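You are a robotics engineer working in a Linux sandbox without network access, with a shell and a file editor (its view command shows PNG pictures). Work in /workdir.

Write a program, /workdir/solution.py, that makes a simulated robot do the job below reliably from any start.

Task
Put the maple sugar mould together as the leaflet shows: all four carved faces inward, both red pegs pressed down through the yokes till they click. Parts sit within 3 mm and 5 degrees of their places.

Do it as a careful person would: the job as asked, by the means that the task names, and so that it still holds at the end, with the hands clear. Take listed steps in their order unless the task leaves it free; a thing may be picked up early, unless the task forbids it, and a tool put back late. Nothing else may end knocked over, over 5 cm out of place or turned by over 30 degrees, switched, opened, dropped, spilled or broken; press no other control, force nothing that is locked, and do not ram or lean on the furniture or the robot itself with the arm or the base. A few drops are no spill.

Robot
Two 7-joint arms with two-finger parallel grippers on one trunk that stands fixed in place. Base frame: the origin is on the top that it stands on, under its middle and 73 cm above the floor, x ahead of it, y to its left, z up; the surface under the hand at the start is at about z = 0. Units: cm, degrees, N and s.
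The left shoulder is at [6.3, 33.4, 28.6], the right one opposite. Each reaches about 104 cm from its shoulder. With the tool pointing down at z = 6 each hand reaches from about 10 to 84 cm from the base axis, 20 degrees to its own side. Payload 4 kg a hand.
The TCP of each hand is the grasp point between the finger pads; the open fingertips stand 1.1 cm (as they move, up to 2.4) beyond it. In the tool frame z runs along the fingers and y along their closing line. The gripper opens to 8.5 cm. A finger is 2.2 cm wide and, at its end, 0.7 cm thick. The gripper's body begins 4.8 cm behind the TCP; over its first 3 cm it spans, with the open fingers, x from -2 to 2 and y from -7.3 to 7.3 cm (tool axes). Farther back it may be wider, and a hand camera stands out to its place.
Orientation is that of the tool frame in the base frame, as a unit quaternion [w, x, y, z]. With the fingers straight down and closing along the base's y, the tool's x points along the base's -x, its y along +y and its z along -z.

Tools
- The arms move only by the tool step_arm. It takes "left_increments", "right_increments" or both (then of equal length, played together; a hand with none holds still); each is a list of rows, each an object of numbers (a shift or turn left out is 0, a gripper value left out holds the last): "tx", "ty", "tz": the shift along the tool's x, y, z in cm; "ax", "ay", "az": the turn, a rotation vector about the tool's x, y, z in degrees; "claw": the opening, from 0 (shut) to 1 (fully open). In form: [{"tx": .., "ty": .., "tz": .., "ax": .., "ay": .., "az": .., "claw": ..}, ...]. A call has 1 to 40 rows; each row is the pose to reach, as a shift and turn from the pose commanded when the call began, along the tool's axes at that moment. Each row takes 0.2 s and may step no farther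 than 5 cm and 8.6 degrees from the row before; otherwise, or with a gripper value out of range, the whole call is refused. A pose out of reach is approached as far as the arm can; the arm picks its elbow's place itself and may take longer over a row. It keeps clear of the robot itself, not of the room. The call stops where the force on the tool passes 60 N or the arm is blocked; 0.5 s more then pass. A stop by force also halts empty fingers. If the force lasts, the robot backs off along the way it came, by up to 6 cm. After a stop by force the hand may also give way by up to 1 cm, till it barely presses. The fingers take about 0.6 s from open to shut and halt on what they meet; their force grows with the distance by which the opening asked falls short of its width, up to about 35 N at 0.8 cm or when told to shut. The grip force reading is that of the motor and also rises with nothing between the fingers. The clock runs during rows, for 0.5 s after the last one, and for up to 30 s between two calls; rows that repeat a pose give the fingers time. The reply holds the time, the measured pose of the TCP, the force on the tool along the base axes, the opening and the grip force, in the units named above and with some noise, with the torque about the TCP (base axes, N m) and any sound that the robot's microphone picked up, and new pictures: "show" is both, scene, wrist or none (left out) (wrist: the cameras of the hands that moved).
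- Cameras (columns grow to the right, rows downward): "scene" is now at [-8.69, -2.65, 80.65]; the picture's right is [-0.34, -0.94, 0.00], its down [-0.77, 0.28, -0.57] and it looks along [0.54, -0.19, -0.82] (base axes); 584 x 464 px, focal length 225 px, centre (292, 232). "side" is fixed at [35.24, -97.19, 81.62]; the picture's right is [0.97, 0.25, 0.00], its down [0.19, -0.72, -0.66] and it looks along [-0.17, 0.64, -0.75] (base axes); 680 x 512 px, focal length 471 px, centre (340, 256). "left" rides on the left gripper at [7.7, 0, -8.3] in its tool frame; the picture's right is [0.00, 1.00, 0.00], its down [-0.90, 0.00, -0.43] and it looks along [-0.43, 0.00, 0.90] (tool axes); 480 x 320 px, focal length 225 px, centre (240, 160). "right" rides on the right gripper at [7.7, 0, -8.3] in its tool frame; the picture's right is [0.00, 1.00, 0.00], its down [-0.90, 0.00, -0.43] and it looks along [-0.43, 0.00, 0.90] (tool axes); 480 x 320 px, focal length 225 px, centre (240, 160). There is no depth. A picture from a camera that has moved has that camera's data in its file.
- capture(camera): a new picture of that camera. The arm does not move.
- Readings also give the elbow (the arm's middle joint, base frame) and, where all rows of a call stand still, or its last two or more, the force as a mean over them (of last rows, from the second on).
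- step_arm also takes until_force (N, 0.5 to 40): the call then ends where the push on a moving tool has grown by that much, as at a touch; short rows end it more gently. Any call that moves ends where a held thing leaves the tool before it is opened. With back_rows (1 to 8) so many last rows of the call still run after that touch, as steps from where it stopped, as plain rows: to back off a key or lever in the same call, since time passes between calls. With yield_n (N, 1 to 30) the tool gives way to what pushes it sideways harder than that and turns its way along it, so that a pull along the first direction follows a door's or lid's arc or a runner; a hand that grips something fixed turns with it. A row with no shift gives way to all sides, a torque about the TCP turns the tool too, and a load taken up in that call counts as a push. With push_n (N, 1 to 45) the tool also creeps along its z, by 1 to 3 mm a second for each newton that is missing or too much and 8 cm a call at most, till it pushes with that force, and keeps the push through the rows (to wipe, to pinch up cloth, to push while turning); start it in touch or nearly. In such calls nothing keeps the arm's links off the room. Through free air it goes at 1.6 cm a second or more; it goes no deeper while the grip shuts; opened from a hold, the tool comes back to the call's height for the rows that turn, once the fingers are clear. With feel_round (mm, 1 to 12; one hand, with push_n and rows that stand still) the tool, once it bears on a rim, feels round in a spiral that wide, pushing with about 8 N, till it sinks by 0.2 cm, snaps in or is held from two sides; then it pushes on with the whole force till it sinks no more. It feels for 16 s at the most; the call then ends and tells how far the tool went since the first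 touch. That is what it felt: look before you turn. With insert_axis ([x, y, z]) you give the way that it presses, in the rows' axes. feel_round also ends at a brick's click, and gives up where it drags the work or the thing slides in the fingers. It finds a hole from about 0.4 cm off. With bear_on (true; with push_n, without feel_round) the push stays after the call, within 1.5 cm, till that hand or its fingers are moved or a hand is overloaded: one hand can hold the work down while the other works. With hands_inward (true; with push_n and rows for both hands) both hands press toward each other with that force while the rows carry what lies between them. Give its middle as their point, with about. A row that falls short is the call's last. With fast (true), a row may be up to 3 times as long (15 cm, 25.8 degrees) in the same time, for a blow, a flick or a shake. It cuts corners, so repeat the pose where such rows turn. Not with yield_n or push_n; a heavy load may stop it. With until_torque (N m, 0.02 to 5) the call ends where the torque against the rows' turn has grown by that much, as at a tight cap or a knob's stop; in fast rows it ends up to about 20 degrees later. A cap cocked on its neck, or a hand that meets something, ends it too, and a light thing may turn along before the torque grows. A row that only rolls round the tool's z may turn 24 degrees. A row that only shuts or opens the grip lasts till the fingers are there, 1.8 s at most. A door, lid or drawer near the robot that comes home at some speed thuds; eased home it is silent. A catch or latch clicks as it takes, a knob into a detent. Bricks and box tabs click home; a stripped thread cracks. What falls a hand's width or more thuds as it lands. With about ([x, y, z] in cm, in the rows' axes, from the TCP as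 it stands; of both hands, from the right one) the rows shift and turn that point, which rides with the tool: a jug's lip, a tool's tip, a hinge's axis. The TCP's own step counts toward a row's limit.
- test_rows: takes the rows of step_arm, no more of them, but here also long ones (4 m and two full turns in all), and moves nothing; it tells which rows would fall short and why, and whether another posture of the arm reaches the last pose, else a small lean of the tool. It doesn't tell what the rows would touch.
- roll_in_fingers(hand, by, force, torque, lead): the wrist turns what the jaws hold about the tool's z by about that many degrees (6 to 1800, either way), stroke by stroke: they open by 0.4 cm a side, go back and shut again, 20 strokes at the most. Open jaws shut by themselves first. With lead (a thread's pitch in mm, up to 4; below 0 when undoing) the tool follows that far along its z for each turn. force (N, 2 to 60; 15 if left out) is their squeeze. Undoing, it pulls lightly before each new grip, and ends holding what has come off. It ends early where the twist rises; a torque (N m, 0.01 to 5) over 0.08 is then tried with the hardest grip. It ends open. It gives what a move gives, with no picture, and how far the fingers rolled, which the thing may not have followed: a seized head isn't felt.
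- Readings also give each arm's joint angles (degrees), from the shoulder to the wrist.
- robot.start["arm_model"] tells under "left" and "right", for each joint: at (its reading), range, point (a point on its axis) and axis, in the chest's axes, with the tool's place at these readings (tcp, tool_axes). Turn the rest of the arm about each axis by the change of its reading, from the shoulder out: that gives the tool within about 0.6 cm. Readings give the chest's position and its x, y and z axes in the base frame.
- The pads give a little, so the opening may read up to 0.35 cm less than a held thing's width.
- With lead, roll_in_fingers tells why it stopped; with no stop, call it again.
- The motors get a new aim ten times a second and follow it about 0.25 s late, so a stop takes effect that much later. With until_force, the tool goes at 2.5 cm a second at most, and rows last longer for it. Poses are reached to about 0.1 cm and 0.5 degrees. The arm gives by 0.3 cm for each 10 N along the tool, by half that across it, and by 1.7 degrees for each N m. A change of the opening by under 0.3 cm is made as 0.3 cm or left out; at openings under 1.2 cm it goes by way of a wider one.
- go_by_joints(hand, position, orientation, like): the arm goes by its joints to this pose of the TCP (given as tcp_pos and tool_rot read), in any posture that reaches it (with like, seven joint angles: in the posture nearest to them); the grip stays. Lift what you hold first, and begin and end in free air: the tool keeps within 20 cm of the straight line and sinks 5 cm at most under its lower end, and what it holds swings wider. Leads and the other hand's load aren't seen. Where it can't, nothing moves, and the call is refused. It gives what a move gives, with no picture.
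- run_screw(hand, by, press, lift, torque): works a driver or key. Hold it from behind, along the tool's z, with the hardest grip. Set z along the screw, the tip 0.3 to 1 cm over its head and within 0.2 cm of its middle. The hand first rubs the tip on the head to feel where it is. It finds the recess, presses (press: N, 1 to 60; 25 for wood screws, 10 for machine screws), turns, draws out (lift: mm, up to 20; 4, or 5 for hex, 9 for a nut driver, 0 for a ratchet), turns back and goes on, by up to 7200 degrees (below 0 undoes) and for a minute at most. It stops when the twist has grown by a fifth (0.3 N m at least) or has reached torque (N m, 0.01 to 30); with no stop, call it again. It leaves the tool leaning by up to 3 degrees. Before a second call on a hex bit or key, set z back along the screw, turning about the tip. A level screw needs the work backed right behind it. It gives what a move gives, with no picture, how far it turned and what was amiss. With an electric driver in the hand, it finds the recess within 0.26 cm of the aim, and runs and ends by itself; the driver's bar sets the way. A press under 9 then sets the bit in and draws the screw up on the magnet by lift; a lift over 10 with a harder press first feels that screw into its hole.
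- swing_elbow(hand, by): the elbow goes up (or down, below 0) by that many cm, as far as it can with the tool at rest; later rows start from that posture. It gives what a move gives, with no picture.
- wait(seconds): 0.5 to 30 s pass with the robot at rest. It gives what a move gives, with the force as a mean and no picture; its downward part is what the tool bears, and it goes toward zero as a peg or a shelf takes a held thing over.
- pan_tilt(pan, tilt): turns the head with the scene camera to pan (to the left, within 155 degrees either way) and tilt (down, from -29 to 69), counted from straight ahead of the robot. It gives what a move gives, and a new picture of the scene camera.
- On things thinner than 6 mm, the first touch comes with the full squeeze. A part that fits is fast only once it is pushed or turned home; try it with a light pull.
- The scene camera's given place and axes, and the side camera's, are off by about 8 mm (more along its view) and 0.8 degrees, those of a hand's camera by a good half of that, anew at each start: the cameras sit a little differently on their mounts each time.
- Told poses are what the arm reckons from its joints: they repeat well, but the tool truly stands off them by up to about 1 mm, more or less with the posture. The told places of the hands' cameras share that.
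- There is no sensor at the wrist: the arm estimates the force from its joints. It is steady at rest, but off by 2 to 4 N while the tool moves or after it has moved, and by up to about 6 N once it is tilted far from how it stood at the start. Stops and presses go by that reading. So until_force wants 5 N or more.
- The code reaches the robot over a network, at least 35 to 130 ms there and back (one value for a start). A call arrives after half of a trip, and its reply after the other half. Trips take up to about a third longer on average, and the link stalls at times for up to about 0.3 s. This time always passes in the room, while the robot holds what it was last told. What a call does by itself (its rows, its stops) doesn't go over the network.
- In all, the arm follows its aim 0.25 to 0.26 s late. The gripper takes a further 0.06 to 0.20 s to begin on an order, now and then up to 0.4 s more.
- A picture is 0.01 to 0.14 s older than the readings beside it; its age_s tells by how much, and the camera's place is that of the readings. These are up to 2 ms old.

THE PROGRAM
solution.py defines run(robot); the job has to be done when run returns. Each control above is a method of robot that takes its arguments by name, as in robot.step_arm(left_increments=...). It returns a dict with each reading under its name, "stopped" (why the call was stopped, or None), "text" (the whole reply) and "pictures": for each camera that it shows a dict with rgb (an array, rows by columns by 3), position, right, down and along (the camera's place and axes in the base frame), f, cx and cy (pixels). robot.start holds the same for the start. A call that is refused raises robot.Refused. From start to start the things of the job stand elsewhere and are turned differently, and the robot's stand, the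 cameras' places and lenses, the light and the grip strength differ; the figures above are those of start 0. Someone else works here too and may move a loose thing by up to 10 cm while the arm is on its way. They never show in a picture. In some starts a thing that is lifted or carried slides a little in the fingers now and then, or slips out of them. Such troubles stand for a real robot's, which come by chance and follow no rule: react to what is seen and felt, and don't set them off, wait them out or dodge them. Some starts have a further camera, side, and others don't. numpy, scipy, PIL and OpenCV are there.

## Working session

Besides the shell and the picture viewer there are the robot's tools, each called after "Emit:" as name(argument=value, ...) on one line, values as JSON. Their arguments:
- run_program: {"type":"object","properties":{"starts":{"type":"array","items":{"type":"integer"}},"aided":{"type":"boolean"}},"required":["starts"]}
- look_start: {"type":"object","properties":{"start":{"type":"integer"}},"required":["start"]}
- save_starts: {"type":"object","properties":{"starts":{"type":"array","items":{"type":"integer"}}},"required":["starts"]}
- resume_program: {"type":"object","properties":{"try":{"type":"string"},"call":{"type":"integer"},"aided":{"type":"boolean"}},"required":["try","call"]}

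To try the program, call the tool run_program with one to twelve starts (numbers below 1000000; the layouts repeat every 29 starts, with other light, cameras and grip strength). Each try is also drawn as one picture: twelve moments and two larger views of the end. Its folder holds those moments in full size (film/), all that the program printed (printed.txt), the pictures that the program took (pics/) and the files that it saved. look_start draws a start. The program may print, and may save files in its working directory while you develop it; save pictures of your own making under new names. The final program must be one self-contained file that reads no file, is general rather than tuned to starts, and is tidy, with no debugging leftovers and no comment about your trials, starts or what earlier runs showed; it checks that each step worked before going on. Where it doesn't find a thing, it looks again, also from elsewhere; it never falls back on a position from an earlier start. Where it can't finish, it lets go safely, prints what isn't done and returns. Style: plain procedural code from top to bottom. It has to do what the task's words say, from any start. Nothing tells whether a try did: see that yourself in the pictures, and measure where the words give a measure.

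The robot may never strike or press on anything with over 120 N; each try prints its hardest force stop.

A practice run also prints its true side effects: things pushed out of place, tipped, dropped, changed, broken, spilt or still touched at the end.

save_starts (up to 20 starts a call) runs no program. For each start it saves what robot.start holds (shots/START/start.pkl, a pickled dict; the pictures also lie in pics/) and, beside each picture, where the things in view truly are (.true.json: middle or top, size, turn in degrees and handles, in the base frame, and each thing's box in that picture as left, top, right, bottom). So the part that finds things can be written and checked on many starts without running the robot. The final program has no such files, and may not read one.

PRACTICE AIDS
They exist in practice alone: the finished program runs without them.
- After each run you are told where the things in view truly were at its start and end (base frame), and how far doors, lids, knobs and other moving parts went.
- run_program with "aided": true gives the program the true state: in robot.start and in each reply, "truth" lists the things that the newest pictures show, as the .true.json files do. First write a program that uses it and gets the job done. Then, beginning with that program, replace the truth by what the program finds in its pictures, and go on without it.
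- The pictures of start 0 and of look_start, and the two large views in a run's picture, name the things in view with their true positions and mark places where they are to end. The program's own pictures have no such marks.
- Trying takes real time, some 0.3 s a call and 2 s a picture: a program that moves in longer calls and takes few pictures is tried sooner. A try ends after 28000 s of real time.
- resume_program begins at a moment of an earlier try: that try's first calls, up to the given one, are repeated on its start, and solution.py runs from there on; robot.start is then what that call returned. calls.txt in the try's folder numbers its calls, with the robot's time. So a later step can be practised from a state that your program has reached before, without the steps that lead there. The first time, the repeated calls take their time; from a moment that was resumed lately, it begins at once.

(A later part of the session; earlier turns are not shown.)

```bash
cd /workdir && wc -l src/*.py dev/*.py && cat src/1_head.py src/2_shapes.py src/3_arm.py
```

```text
    67 src/1_head.py
   165 src/2_shapes.py
   363 src/3_arm.py
   524 src/4_vision.py
   342 src/5_look.py
   212 src/6_plan.py
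   368 src/7_work.py
    20 dev/case.py
    33 dev/devtail.py
    38 dev/drops.py
    19 dev/e1.py
    38 dev/e2.py
    37 dev/e3.py
     5 dev/ed.py
    17 dev/evalt.py
    20 dev/fake.py
    23 dev/i.py
    29 dev/kin.py
    49 dev/kin2.py
    41 dev/lib0.py
     9 dev/lst.py
    33 dev/lying.py
   118 dev/meas.py
    21 dev/mkcases.py
    12 dev/mont.py
    48 dev/off.py
    22 dev/ov.py
    27 dev/replay.py
    11 dev/resume.py
    29 dev/see.py
    19 dev/stats.py
    12 dev/strip.py
    16 dev/tile.py
    24 dev/tum.py
  2811 total
"""Puts the maple sugar mould together: sides, ends, yokes and pegs, in the leaflet's order.

Lengths are in cm and angles in degrees. A pose is a 4 x 4 matrix in the base frame.
Everything is found with the two hand cameras, by fitting the edges of known shapes.
"""
import itertools

import cv2
import numpy as np
from scipy import fft, ndimage
from scipy.spatial import cKDTree
from scipy.spatial.transform import Rotation

HANDS = ("left", "right")
STATE = {}


# ---------------------------------------------------------------- poses

def pose(shift=(0, 0, 0), turn=(0, 0, 0)):
    """A pose from a shift and a rotation vector."""
    frame = np.eye(4)
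    frame[:3, :3] = Rotation.from_rotvec(turn, degrees=True).as_matrix()
    frame[:3, 3] = shift
    return frame


def twist(frame):
    """The shift and the rotation vector of a pose, as six numbers."""
    return np.r_[frame[:3, 3], Rotation.from_matrix(frame[:3, :3]).as_rotvec(degrees=True)]


def inverse(frame):
    return np.linalg.inv(frame)


def apply(frame, points):
    return np.asarray(points, float) @ frame[:3, :3].T + frame[:3, 3]


def raised(frame, height):
    return pose((0, 0, height)) @ frame


def gap(first, second):
    """How far two poses are apart: distance and angle."""
    change = twist(inverse(first) @ second)
    return np.linalg.norm(change[:3]), np.linalg.norm(change[3:])


def pointing_down(place, yaw, tilt=0.0):
    """A tool pose with the camera looking toward yaw and the fingers tilted that way."""
    return pose(place, (0, 0, yaw)) @ pose(turn=(0, 180 - tilt, 0))


def heading(way):
    return np.degrees(np.arctan2(way[1], way[0]))


def grid(*axes):
    return np.array(list(itertools.product(*axes)), float)


def unit(vectors):
    return vectors / np.maximum(np.linalg.norm(vectors, axis=-1, keepdims=True), 1e-9)


# ---------------------------------------------------------------- shapes
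# Each shape stands on its own z = 0. Carved faces look along their own -y.

def box(x, y, z):
    """A convex solid is a list of planes: outward normal and distance."""
    return np.c_[np.r_[np.eye(3), -np.eye(3)], [x[1], y[1], z[1], -x[0], -y[0], -z[0]]]


def loop(corners):
    corners = [tuple(corner) for corner in corners]
    return list(zip(corners, corners[1:] + corners[:1]))


def oblong(x, y, z):
    return loop([(x[0], y[0], z), (x[1], y[0], z), (x[1], y[1], z), (x[0], y[1], z)])


def around(count):
    angles = np.arange(count) * 2 * np.pi / count
    return np.c_[np.cos(angles), np.sin(angles), np.zeros(count)]


def ring(centre, radius):
    count = 16 if radius < 0.5 else 40
    return loop(centre + around(count) * radius * (1 + 3.3 / count ** 2))


def cone(low, high, low_radius, high_radius):
    slope = (high_radius - low_radius) / (high - low)
    walls = np.c_[around(12)[:, :2], np.full(12, -slope), np.full(12, 0.96 * (low_radius - slope * low))]
    return np.r_[walls, [[0, 0, 1, high], [0, 0, -1, -low]]]


def is_hidden(points, eye, solids):
    """Tells for each point whether a solid stands between it and the eye."""
    height = np.einsum("nk,spk->nsp", points, solids[..., :3]) - solids[..., 3] + 0.02
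    climb = np.einsum("nk,spk->nsp", eye - points, solids[..., :3]) + 1e-9
    share = -height / climb
    return (np.where(climb < 0, share, 0).max(axis=2) < np.where(climb > 0, share, 1).min(axis=2)).any(axis=1)


def is_inside(points, solids, depth=0.0):
    return (np.einsum("nk,spk->nsp", points, solids[..., :3]) < solids[..., 3] - depth).all(axis=2).any(axis=1)


def along_edges(edges, spacing):
    """Points on edges, with each one's direction and the number of its edge."""
    points, ways, numbers = [], [], []
    for number, (first, second) in enumerate(np.array(edges, float)):
        count = max(1, int(np.linalg.norm(second - first) / spacing))
        points.append(first + np.arange(1, count + 1)[:, None] / (count + 1) * (second - first))
        ways.append(np.tile(unit(second - first), (count, 1)))
        numbers.append(np.full(count, number))
    return np.concatenate(points), np.concatenate(ways), np.concatenate(numbers)


def shape(size, edges, solids, cones=(), bulk=None, spacing=0.2):
    size = np.array(size, float)
    solids = list(solids) + [cone(*numbers) for numbers in cones]
    planes = max(map(len, solids))
    solids = np.array([np.resize(solid, (planes, 4)) for solid in solids])
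    body = grid(*(np.linspace(-1, 1, int(length / 1.2) + 2) * length / 2 for length in size)) + [0, 0, size[2] / 2]
    skin = along_edges(edges, 1.0)[0]
    return {"size": size, "edges": along_edges(edges, spacing), "solids": solids, "cones": cones,
            "skin": np.r_[skin, body[is_inside(body, solids, -0.01)]],
            "bulk": bulk or [(pose((0, 0, size[2] / 2)), size / 2, 0)]}


def base_shape():
    edges = oblong((-11, 11), (-5.5, 5.5), 2.2) + oblong((-11, 11), (-5.5, 5.5), 0)
    solids = [box((-11, 11), (-5.5, 5.5), (0, 1.4)), box((-11, 11), (-2.6, 2.6), (0, 2.2))]
    for s in (1, -1):
        edges += ring((7.5 * s, 0, 2.2), 0.44)
        edges += oblong((-10.05, 10.05), (2.6 * s, 4.2 * s), 2.2) + oblong((-10.05, 10.05), (2.6 * s, 4.2 * s), 1.4)
        solids += [box((-11, 11), sorted((4.2 * s, 5.5 * s)), (0, 2.2)),
                   box(sorted((10.05 * s, 11 * s)), (-5.5, 5.5), (0, 2.2))]
    return shape((22, 11, 2.2), edges, solids, spacing=0.3)


def side_shape():
    half_top = [(6.45, 0.75), (6.45, -0.75), (5.75, -0.75), (5.75, -0.25), (4.25, -0.25), (4.25, -0.75)]
    edges = loop([(x, y, 6.6) for x, y in half_top] + [(-x, y, 6.6) for x, y in half_top[::-1]])
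    edges += oblong((-10, 10), (-0.75, 0.75), 0)
    solids = [box((-4.25, 4.25), (-0.75, 0.75), (0, 6.6)), box((-6.45, 6.45), (-0.25, 0.75), (0, 6.6))]
    for s in (1, -1):
        edges += oblong((8.55 * s, 10 * s), (-0.75, 0.75), 6.6) + oblong((6.45 * s, 8.55 * s), (-0.75, 0.75), 5.6)
        edges += [((x * s, y, low), (x * s, y, 6.6))
                  for x, low in ((10, 0.3), (8.55, 5.6), (6.45, 5.6)) for y in (0.75, -0.75)]
        edges += [((x * s, -0.75, 0.3), (x * s, -0.75, 6.6)) for x in (4.25, 5.75)]
        solids += [box(sorted((a * s, b * s)), (-0.75, 0.75), (0, top))
                   for a, b, top in ((5.75, 6.45, 6.6), (5.75, 10, 5.6), (8.55, 10, 6.6))]
    return shape((20, 1.5, 6.6), edges, solids)


def end_shape():
    outline = [(-3.1, 0), (-3.1, 5.8), (-1.4, 7.8), (1.4, 7.8), (3.1, 5.8), (3.1, 0)]
    edges = [edge for y in (0.7, -0.7) for edge in loop([(x, y, z) for x, z in outline])]
    edges += [((x, -0.7, z), (x, 0.7, z)) for x, z in outline]
    slope = unit(np.array([2.0, 0, 1.7]))
    slopes = [[s * slope[0], 0, slope[2], slope @ (3.1, 0, 5.8)] for s in (1, -1)]
    return shape((6.2, 1.4, 7.8), edges, [np.r_[box((-3.1, 3.1), (-0.7, 0.7), (0, 7.8)), slopes]],
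                 bulk=[(pose((0, 0, top / 2)), np.array([x, 0.7, top / 2]), 0)
                       for x, top in ((3.1, 6.1), (2.7, 6.7), (2.2, 7.3), (1.7, 7.8))])


def yoke_shape():
    half = [(5.6, 3), (5.6, 0), (4.2, 0), (4.2, 1), (2.6, 1), (2.6, 0)]
    outline = half + [(-x, z) for x, z in half[::-1]]
    edges = [edge for y in (1, -1) for edge in loop([(x, y, z) for x, z in outline])]
    edges += [((x, -1, z), (x, 1, z)) for x, z in outline] + ring((0, 0, 3), 0.44) + ring((0, 0, 0), 0.44)
    solids = [box(x, (-1, 1), (low, 3))
              for x, low in (((-5.6, 5.6), 1), ((-2.6, 2.6), 0), ((4.2, 5.6), 0), ((-5.6, -4.2), 0))]
    return shape((11.2, 2, 3), edges, solids)


def peg_shape():
    edges = ring((0, 0, 9.5), 0.7) + ring((0, 0, 9.2), 1.0) + ring((0, 0, 7.7), 1.0) + ring((0, 0, 0.12), 0.27)
    bulk = [(pose((0, 0, 8.6)), np.array([0, 0, 0.9]), 1.0), (pose((0, 0, 3.85)), np.array([0, 0, 3.85]), 0.4)]
    return shape((2, 2, 9.5), edges, [], [(0.35, 7.7, 0.4, 0.4), (7.7, 9.2, 1.0, 1.0)], bulk)


def block_shape():
    edges = oblong((-4.5, 4.5), (-2.2, 2.2), 3.2) + oblong((-4.5, 4.5), (-2.2, 2.2), 0)
    edges += [((x, y, 0), (x, y, 3.2)) for x in (-4.5, 4.5) for y in (-2.2, 2.2)]
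    return shape((9, 4.4, 3.2), edges, [box((-4.5, 4.5), (-2.2, 2.2), (0, 3.2))], spacing=0.3)


def vessel_shape(height, foot, rim, handle=0.0):
    bulk = [(pose((0, 0, height / 2)), np.array([0, 0, height / 2]), rim + handle)]
    edges = ring((0, 0, height), rim) + ring((0, 0, 0), foot)
    return shape((2 * rim, 2 * rim, height), edges, [], [(0, height, foot, rim)], bulk, 0.5)


def leaflet_shape():
    """A sheet that faces its own -y and leans back on a stand; its dark plan of the mould helps to find it."""
    lean, length = pose((0, -9.6, 0.2), (-30, 0, 0)), 30.3
    edges = loop(apply(lean, [(-21, 0, 0), (21, 0, 0), (21, 0, length), (-21, 0, length)]))
    edges += 3 * loop(apply(lean, [(5.8, 0, 3.1), (19.5, 0, 3.1), (19.5, 0, 10.2), (5.8, 0, 10.2)]))
    front = -lean[:3, 1]
    wedge = np.r_[box((-21, 21), (-9.6, 5.6), (-1, 26.5)), [[*front, front @ lean[:3, 3]]]]
    bulk = [(lean @ pose((0, 5, length / 2)), np.array([21, 5, length / 2]), 0),
            (pose((0, 5, 10)), np.array([21.0, 5, 10]), 0)]
    return shape((42, 19.3, 26.5), edges, [wedge], bulk=bulk, spacing=1.0)


SHAPES = {"base": base_shape(), "side": side_shape(), "end": end_shape(), "yoke": yoke_shape(),
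          "peg": peg_shape(), "block": block_shape(), "tumbler": vessel_shape(10.5, 2.7, 3.6),
          "pitcher": vessel_shape(19, 5.0, 6.2, 1.5), "leaflet": leaflet_shape()}


def farthest(kind, first, second):
    """How far a point of a shape moves at the most between two poses."""
    skin = SHAPES[kind]["skin"]
    return np.linalg.norm(apply(first, skin) - apply(second, skin), axis=1).max()


# The height of the middle of a peg's head, and how far a peg stands above its place till it is pressed.
HEAD, PROUD = 8.6, 0.6

# Where the parts belong, in the base's own frame and in the order of the work.
PLACES = {"side": [pose((0, 3.4, 1.4)), pose((0, -3.4, 1.4), (0, 0, 180))],
          "end": [pose((5, 0, 2.2), (0, 0, -90)), pose((-5, 0, 2.2), (0, 0, 90))],
          "yoke": [pose((x, 0, 6), (0, 0, 90)) for x in (7.5, -7.5)],
          "peg": [pose((x, 0, 1.3)) for x in (7.5, -7.5)]}

# ---------------------------------------------------------------- the arms' geometry

UPPER_ARM, FOREARM, WRIST_TO_TCP = 42.08, 31.44, 30.95
FULL_OPENING = 8.5
SWIVELS = np.arange(-70, 71, 10.0)


def read_arm_models(start):
    origin, axes = np.array(start["chest position"], float), np.array(start["chest axes"], float)
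    STATE["arm"] = {}
    for hand in HANDS:
        model = start["arm_model"][hand]
        points = np.array(model["point"]) @ axes + origin
        ways = unit(np.array(model["axis"]) @ axes)
        STATE["arm"][hand] = {
            "at": np.array(model["at"]), "range": np.array(model["range"]), "points": points, "axes": ways,
            "crosses": np.cross(np.eye(3), ways[:, None]), "tcp": np.array(model["tcp"]) @ axes + origin,
            "tool": Rotation.from_matrix((np.array(model["tool_axes"]) @ axes).T).as_matrix(),
            "shoulder": np.r_[points[0, :2], points[1, 2]]}


def forward(hand, postures):
    """Tool poses, joint places and joint axes for rows of joint angles."""
    arm = STATE["arm"][hand]
    angles = np.radians(np.atleast_2d(postures) - arm["at"])[:, :, None, None]
    count = len(angles)
    turn, shift = np.tile(np.eye(3), (count, 1, 1)), np.zeros((count, 3))
    places, axes = np.empty((count, 7, 3)), np.empty((count, 7, 3))
    turns = np.eye(3) + np.sin(angles) * arm["crosses"] + (1 - np.cos(angles)) * (arm["crosses"] @ arm["crosses"])
    for j in range(7):
        places[:, j] = turn @ arm["points"][j] + shift
        axes[:, j] = turn @ arm["axes"][j]
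        turn = turn @ turns[:, j]
        shift = places[:, j] - turn @ arm["points"][j]
    tools = np.tile(np.eye(4), (count, 1, 1))
    tools[:, :3, :3], tools[:, :3, 3] = turn @ arm["tool"], turn @ arm["tcp"] + shift
    return tools, places, axes


def follow(hand, postures, tool, rounds=4):
    """Moves the joints as little as they can to reach a tool pose; also tells which postures got there."""
    postures = np.atleast_2d(postures)
    for _ in range(rounds):
        tools, places, axes = forward(hand, postures)
        turn = Rotation.from_matrix(tool[:3, :3] @ tools[:, :3, :3].transpose(0, 2, 1)).as_rotvec()
        miss = np.c_[tool[:3, 3] - tools[:, :3, 3], 20 * turn]
        lever = np.concatenate([np.cross(axes, tools[:, None, :3, 3] - places), 20 * axes], 2)
        step = lever @ np.linalg.solve(lever.transpose(0, 2, 1) @ lever + 0.05 * np.eye(6), miss[..., None])
        postures = postures + np.degrees(step[..., 0])
    return postures, np.linalg.norm(miss, axis=1) < 0.1


def joint_room(hand, postures):
    """Degrees left to each joint's nearer end."""
    ends = STATE["arm"][hand]["range"]
    return np.minimum(postures - ends[:, 0], ends[:, 1] - postures)


def within_range(hand, postures):
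    return (joint_room(hand, postures) > [8, 8, 8, 3.5, 8, 4, 8]).all(axis=-1)


def postures_for(hand, tool):
    """Joint angles that reach a tool pose, for a fan of elbow places."""
    mirror = np.diag([1.0, 1.0 if hand == "left" else -1.0, 1.0])
    wrist = mirror @ (tool[:3, 3] - WRIST_TO_TCP * tool[:3, 2] - STATE["arm"][hand]["shoulder"])
    reach = np.linalg.norm(wrist)
    if not 24 < reach < UPPER_ARM + FOREARM - 1:
        return np.zeros((0, 7))
    line = wrist / reach
    along = (UPPER_ARM ** 2 - FOREARM ** 2 + reach ** 2) / (2 * reach)
    up = unit(np.array([0, 0, 1.0]) - line * line[2])
    swivel = np.radians(SWIVELS)[:, None]
    elbow = along * line + np.sqrt(UPPER_ARM ** 2 - along ** 2) * (
        np.cos(swivel) * up + np.sin(swivel) * np.cross(line, up))
    q1, q2 = np.arctan2(elbow[:, 1], elbow[:, 0]), np.arccos(elbow[:, 2] / UPPER_ARM)
    q1, q2 = np.r_[q1, q1 + np.pi], np.r_[q2, -q2]
    upper = Rotation.from_euler("ZY", np.c_[q1, q2])
    fore = upper.inv().apply(np.tile(unit(wrist - elbow), (2, 1)))
    q3, q4 = np.arctan2(fore[:, 1], fore[:, 0]), np.arccos(fore[:, 2])
    rest = (upper * Rotation.from_euler("ZY", np.c_[q3, q4])).inv().as_matrix() \
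        @ mirror @ tool[:3, :3] @ mirror @ np.diag([-1.0, -1.0, 1.0])
    q5, q6 = np.arctan2(rest[:, 1, 2], rest[:, 0, 2]), np.arccos(np.clip(rest[:, 2, 2], -1, 1))
    q7 = np.arctan2(rest[:, 2, 1], -rest[:, 2, 0])
    postures, reached = follow(hand, np.degrees(np.c_[-q1, q2, q3, q4, q5, q6, q7]), tool)
    postures = (postures + 180) % 360 - 180
    return postures[reached & within_range(hand, postures)]


def strain(hand, postures):
    """A cost that grows as a posture twists, stretches or nears the joints' ends."""
    near = np.maximum(0, [25, 20, 25, 9, 25, 14, 25] - joint_room(hand, postures))
    return (near ** 2 @ [0.2, 0.2, 0.2, 2, 0.2, 0.6, 0.2] + 0.3 * np.abs(postures[:, 2]) + 0.2 * np.abs(postures[:, 4])
            + np.maximum(0, np.abs(postures[:, 0]) - 100) + np.maximum(0, 40 - postures[:, 3])
            + np.maximum(0, 25 - postures[:, 5]))


def fingertip(opening):
    """How far the fingertips stand beyond the TCP."""
    return np.sqrt(5.7 ** 2 - (opening / 2 - 0.6) ** 2) - 3.3


def hand_balls(opening):
    """The gripper and wrist as balls (x, y, z, radius) in the tool frame."""
    half, tip = opening / 2, fingertip(opening)
    finger = [grid((-1.1, 0, 1.1), (half, half + 0.7), [tip], [0]),
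              grid((-1.1, 0, 1.1), (half, half + 1.3), tip - np.array([0.7, 1.6, 2.6, 3.6]), [0])]
    knuckle = [np.interp(opening, (0, 3.4, 8.5), way) for way in ((4.8, 5.6, 6.1), (-6.0, -6.8, -8.3))]
    for y, z in np.linspace((half + 1.8, tip - 4.9), knuckle, 4):
        finger.append(grid((-0.7, 0.7), [y], [z], [1.3]))
    finger = np.concatenate(finger)
    return np.concatenate([
        finger, finger * [1, -1, 1, 1], grid([0], (-2.2, 0, 2.2), (-6.8, -8.5), [2.1]),
        grid([0], [0], (-12, -15, -18, -21, -24), [4.0]), grid([0], [0], (-28, -31), [5.2]),
        grid([-4.0], [0], (-9.5, -11), [2.1]), [[8.3, 0, -9.7, 2.4], [5.5, 0, -11.3, 1.2]],
        grid([6.5], (-2.7, 0, 2.7), [-14.8], [2.1])])


def arm_balls(places):
    """Centres of balls along the upper arm and the forearm."""
    share = np.linspace(0, 1, 8)[1:, None]
    return np.concatenate([places[:, None, a] + share * (places[:, None, b] - places[:, None, a])
                           for a, b in ((1, 3), (3, 5))], 1)


# ---------------------------------------------------------------- keeping clear

def rod(first, second, radius):
    """An obstacle is a pose, half sizes and a radius that rounds it about its z."""
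    first, second = np.array(first, float), np.array(second, float)
    frame = pose((first + second) / 2)
    frame[:3, :3] = Rotation.align_vectors([second - first], [[0, 0, 1]])[0].as_matrix()
    return frame, np.array([0, 0, np.linalg.norm(second - first) / 2]), radius


def fixed_robot():
    """The mast with its foot, bracket and head, and the arms' columns."""
    found = [rod((0, 0, 0), (0, 0, 8), 5.0), (pose((-2.2, 0, 9)), np.array([7.0, 0.3, 2.0]), 2.8),
             rod((0, 0, 10), (-16, 0, 75), 2.2), rod((-13, 0, 68), (-13, 0, 92), 9.0)]
    for hand in HANDS:
        x, y, z = STATE["arm"][hand]["shoulder"]
        found += [rod((x, y, 0), (x, y, z - 8), 4.9), rod((x, y, z - 8), (x, y, z + 5), 6.3)]
    return found


def other_hand(hand):
    return HANDS[hand == "left"]


def robot_obstacles(hand, posture=None):
    """What of the robot this hand must keep clear of, with the other arm as it is now or in a given posture."""
    other = other_hand(hand)
    tools, places, _ = forward(other, joints(other) if posture is None else posture)
    elbow, wrist = places[0, 3], places[0, 5]
    found = fixed_robot() + [rod(places[0, 1], elbow + 5 * unit(elbow - places[0, 1]), 6.5),
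                             rod(elbow, wrist + 5 * unit(wrist - elbow), 6.5),
                             rod(*apply(tools[0], [(0, 0, -36), (0, 0, -17)]), 6.5),
                             rod(*apply(tools[0], [(2, 0, -17), (2, 0, 2.5)]), 9.5)]
    return [(frame, half + [0, 0, 0.5], radius + 0.5) for frame, half, radius in found]


def thing_obstacles(skip=()):
    found = []
    for thing in STATE["things"]:
        if not thing["hand"] and not any(thing is other for other in skip):
            found += [(thing["pose"] @ frame, half, radius) for frame, half, radius in SHAPES[thing["kind"]]["bulk"]]
    return found


def distance_to(obstacles, points):
    nearest = np.full(points.shape[:-1], 99.0)
    for frame, half, radius in obstacles:
        out = np.abs((points - frame[:3, 3]) @ frame[:3, :3]) - half
        flat = np.hypot(np.maximum(out[..., 0], 0), np.maximum(out[..., 1], 0)) \
            + np.minimum(np.maximum(out[..., 0], out[..., 1]), 0) - radius
        nearest = np.minimum(nearest, np.hypot(np.maximum(flat, 0), np.maximum(out[..., 2], 0))
                             + np.minimum(np.maximum(flat, out[..., 2]), 0))
    return nearest


def tool_clearance(tools, balls, obstacles):
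    """The least distance from balls that ride on the tool to the obstacles, for each tool pose."""
    tools = np.reshape(tools, (-1, 4, 4))
    points = balls[:, :3] @ tools[:, :3, :3].transpose(0, 2, 1) + tools[:, None, :3, 3]
    return (distance_to(obstacles, points) - balls[:, 3]).min(axis=1)


def surroundings():
    """The table, and the bounds that keep the arms off the walls ahead and to the left."""
    slab = np.array([200.0, 200.0, 50.0])
    return [(pose((0, 0, -50)), slab, 0), (pose((258, 0, 50)), slab, 0), (pose((0, 268, 50)), slab, 0)]


def all_obstacles(hand):
    return robot_obstacles(hand) + thing_obstacles() + surroundings()


def arm_clearance(hand, postures, balls, obstacles):
    """The least distance of the arm's links from the obstacles, and of the hand from its own upper arm."""
    tools, places, _ = forward(hand, postures)
    centres = arm_balls(places)
    links = (distance_to(obstacles, centres[:, 2:]) - 5.2).min(axis=1)
    low = balls[balls[:, 2] > -22]
    points = low[:, :3] @ tools[:, :3, :3].transpose(0, 2, 1) + tools[:, None, :3, 3]
    way = (places[:, 3] - places[:, 1])[:, None]
    points = points - places[:, None, 1]
    share = np.clip((points * way).sum(axis=2, keepdims=True) / UPPER_ARM ** 2, 0, 1)
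    own = (np.linalg.norm(points - share * way, axis=2) - low[:, 3] - 5.5).min(axis=1)
    return np.minimum(links, own)


def carried_balls(hand, opening=None):
    """The hand as it is now, with what it holds."""
    balls = hand_balls(width(hand) if opening is None else opening)
    for thing in STATE["things"]:
        if thing["hand"] == hand:
            balls = np.r_[balls, load_balls(thing["kind"], thing["held"])]
    return balls


def load_balls(kind, held):
    skin = apply(held, SHAPES[kind]["skin"])
    return np.c_[skin, np.zeros(len(skin))]


def clearance(hand, postures, balls, obstacles):
    return np.minimum(tool_clearance(forward(hand, postures)[0], balls, obstacles),
                      arm_clearance(hand, postures, balls, obstacles))


# ---------------------------------------------------------------- moving

def call(control, **arguments):
    """Runs one of the robot's controls and keeps its readings."""
    reply = getattr(STATE["robot"], control)(**arguments)
    if "left_tcp_pos" in reply:
        STATE["reading"] = reply
    return reply


def joints(hand):
    return np.array(STATE["reading"][hand + "_joint angles"], float)


def width(hand):
    return STATE["reading"][hand + "_width"]


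def force(hand):
    return np.array(STATE["reading"][hand + "_contact_force"], float)


def tool_pose(hand):
    frame = pose(STATE["reading"][hand + "_tcp_pos"])
    frame[:3, :3] = Rotation.from_quat(np.roll(STATE["reading"][hand + "_tool_rot"], -1)).as_matrix()
    return frame


def rows_through(hand, targets, stride=3.0, turn=6.0):
    """Rows that lead in straight lines through tool poses."""
    rows, origin = [], inverse(tool_pose(hand))
    last = np.eye(4)
    for target in targets:
        target = origin @ target
        change = twist(inverse(last) @ target)
        count = int(np.ceil(max(np.linalg.norm(change[:3]) / stride, np.linalg.norm(change[3:]) / turn, 1)))
        for share in np.arange(1, count + 1) / count:
            numbers = twist(last @ pose(change[:3] * share, change[3:] * share))
            rows.append(dict(zip(("tx", "ty", "tz", "ax", "ay", "az"), map(float, numbers))))
        last = target
    return rows


def step(hand, rows, **options):
    return call("step_arm", **{hand + "_increments": rows}, **options)


def move(hand, *targets, stride=3.0, turn=6.0, **options):
    """Moves the tool in straight lines; tells whether it went all the way without a stop."""
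    rows = rows_through(hand, targets, stride, turn)
    if len(rows) > 40:
        return move(hand, *targets, stride=min(stride * 1.3, 4.9), turn=min(turn * 1.3, 8.5), **options)
    reply = step(hand, rows, **options)
    return not reply["stopped"] and "out of reach" not in reply["text"]


def set_opening(hand, opening):
    step(hand, [{"claw": float(np.clip(opening / FULL_OPENING, 0, 1))}] * 2)


def joint_line(first, second):
    return np.linspace(first, second, int(np.abs(second - first).max() / 3) + 2)


def route(hand, goal):
    """Postures that lead to the goal along straight lines of the joints; empty if there is no way.

    Two trees of such lines grow from the start and from the goal till they meet.
    """
    balls, obstacles, ends = carried_balls(hand), all_obstacles(hand), np.array([joints(hand), goal])
    room = clearance(hand, ends, balls, obstacles)

    def advance(first, second):
        line = joint_line(first, second)
        needed = np.minimum(2.5, (room - 0.3 + 0.05 * np.abs(line[:, None] - ends).max(axis=2)).min(axis=1))
        blocked = np.flatnonzero(clearance(hand, line, balls, obstacles) < needed)
        return (line[max(blocked[0] - 2, 0)], False) if len(blocked) else (second, True)

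    if advance(*ends)[1]:
        return [goal]
    random = np.random.default_rng(0)
    aims = ends[0] + np.clip(random.normal(0.5, 0.5, (900, 1)), 0, 1) * (goal - ends[0]) \
        + random.normal(size=(900, 7)) * [30, 20, 20, 25, 20, 25, 40] * np.linspace(0.3, 1.3, 900)[:, None]
    aims = aims[within_range(hand, aims) & (forward(hand, aims)[0][:, 2, 2] < -0.3)]
    trees = [[[end]] for end in ends]
    for number, aim in enumerate(aims[clearance(hand, aims, balls, obstacles) > 5][:200]):
        for tree in trees[::(-1) ** number]:
            branch = min(tree, key=lambda branch: np.linalg.norm(branch[-1] - aim))
            aim, arrived = advance(branch[-1], aim)
            tree.append(branch + [aim])
        if arrived:
            stops, kept = trees[0][-1] + trees[1][-1][-2::-1], [0]
            while kept[-1] < len(stops) - 1:
                kept.append(next(k for k in range(len(stops) - 1, 0, -1)
                                 if k == kept[-1] + 1 or advance(stops[kept[-1]], stops[k])[1]))
            return [stops[k] for k in kept[1:]]
    return []


def go_by_joints(hand, posture, splits=2):
    """One straight line of the joints; if the robot refuses it, it is tried in halves."""
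    tool = forward(hand, posture)[0][0]
    try:
        return not call("go_by_joints", hand=hand, position=tool[:3, 3].tolist(), like=posture.tolist(),
                        orientation=np.roll(Rotation.from_matrix(tool[:3, :3]).as_quat(), 1).tolist())["stopped"]
    except STATE["robot"].Refused:
        if not splits:
            return None
    return go_by_joints(hand, (joints(hand) + posture) / 2, splits - 1) and go_by_joints(hand, posture, splits - 1)


def travel(hand, goal):
    """Takes the arm to a posture. Gives True if it got there, False if it was stopped, None if there is no way."""
    arrived = None
    for stop in route(hand, goal):
        arrived = go_by_joints(hand, stop)
        if not arrived:
            break
    return arrived


def ranked_postures(hand, tool, margin=2.0):
    """Clear postures for a tool pose, the easiest first."""
    postures = postures_for(hand, tool)
    if len(postures):
        postures = postures[clearance(hand, postures, carried_balls(hand), all_obstacles(hand)) > margin]
    return postures[np.argsort(strain(hand, postures) + 0.08 * np.abs(postures - joints(hand)).sum(axis=1))]


def go_to(hand, tool):
    return any(travel(hand, posture) for posture in ranked_postures(hand, tool)[:3])
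```

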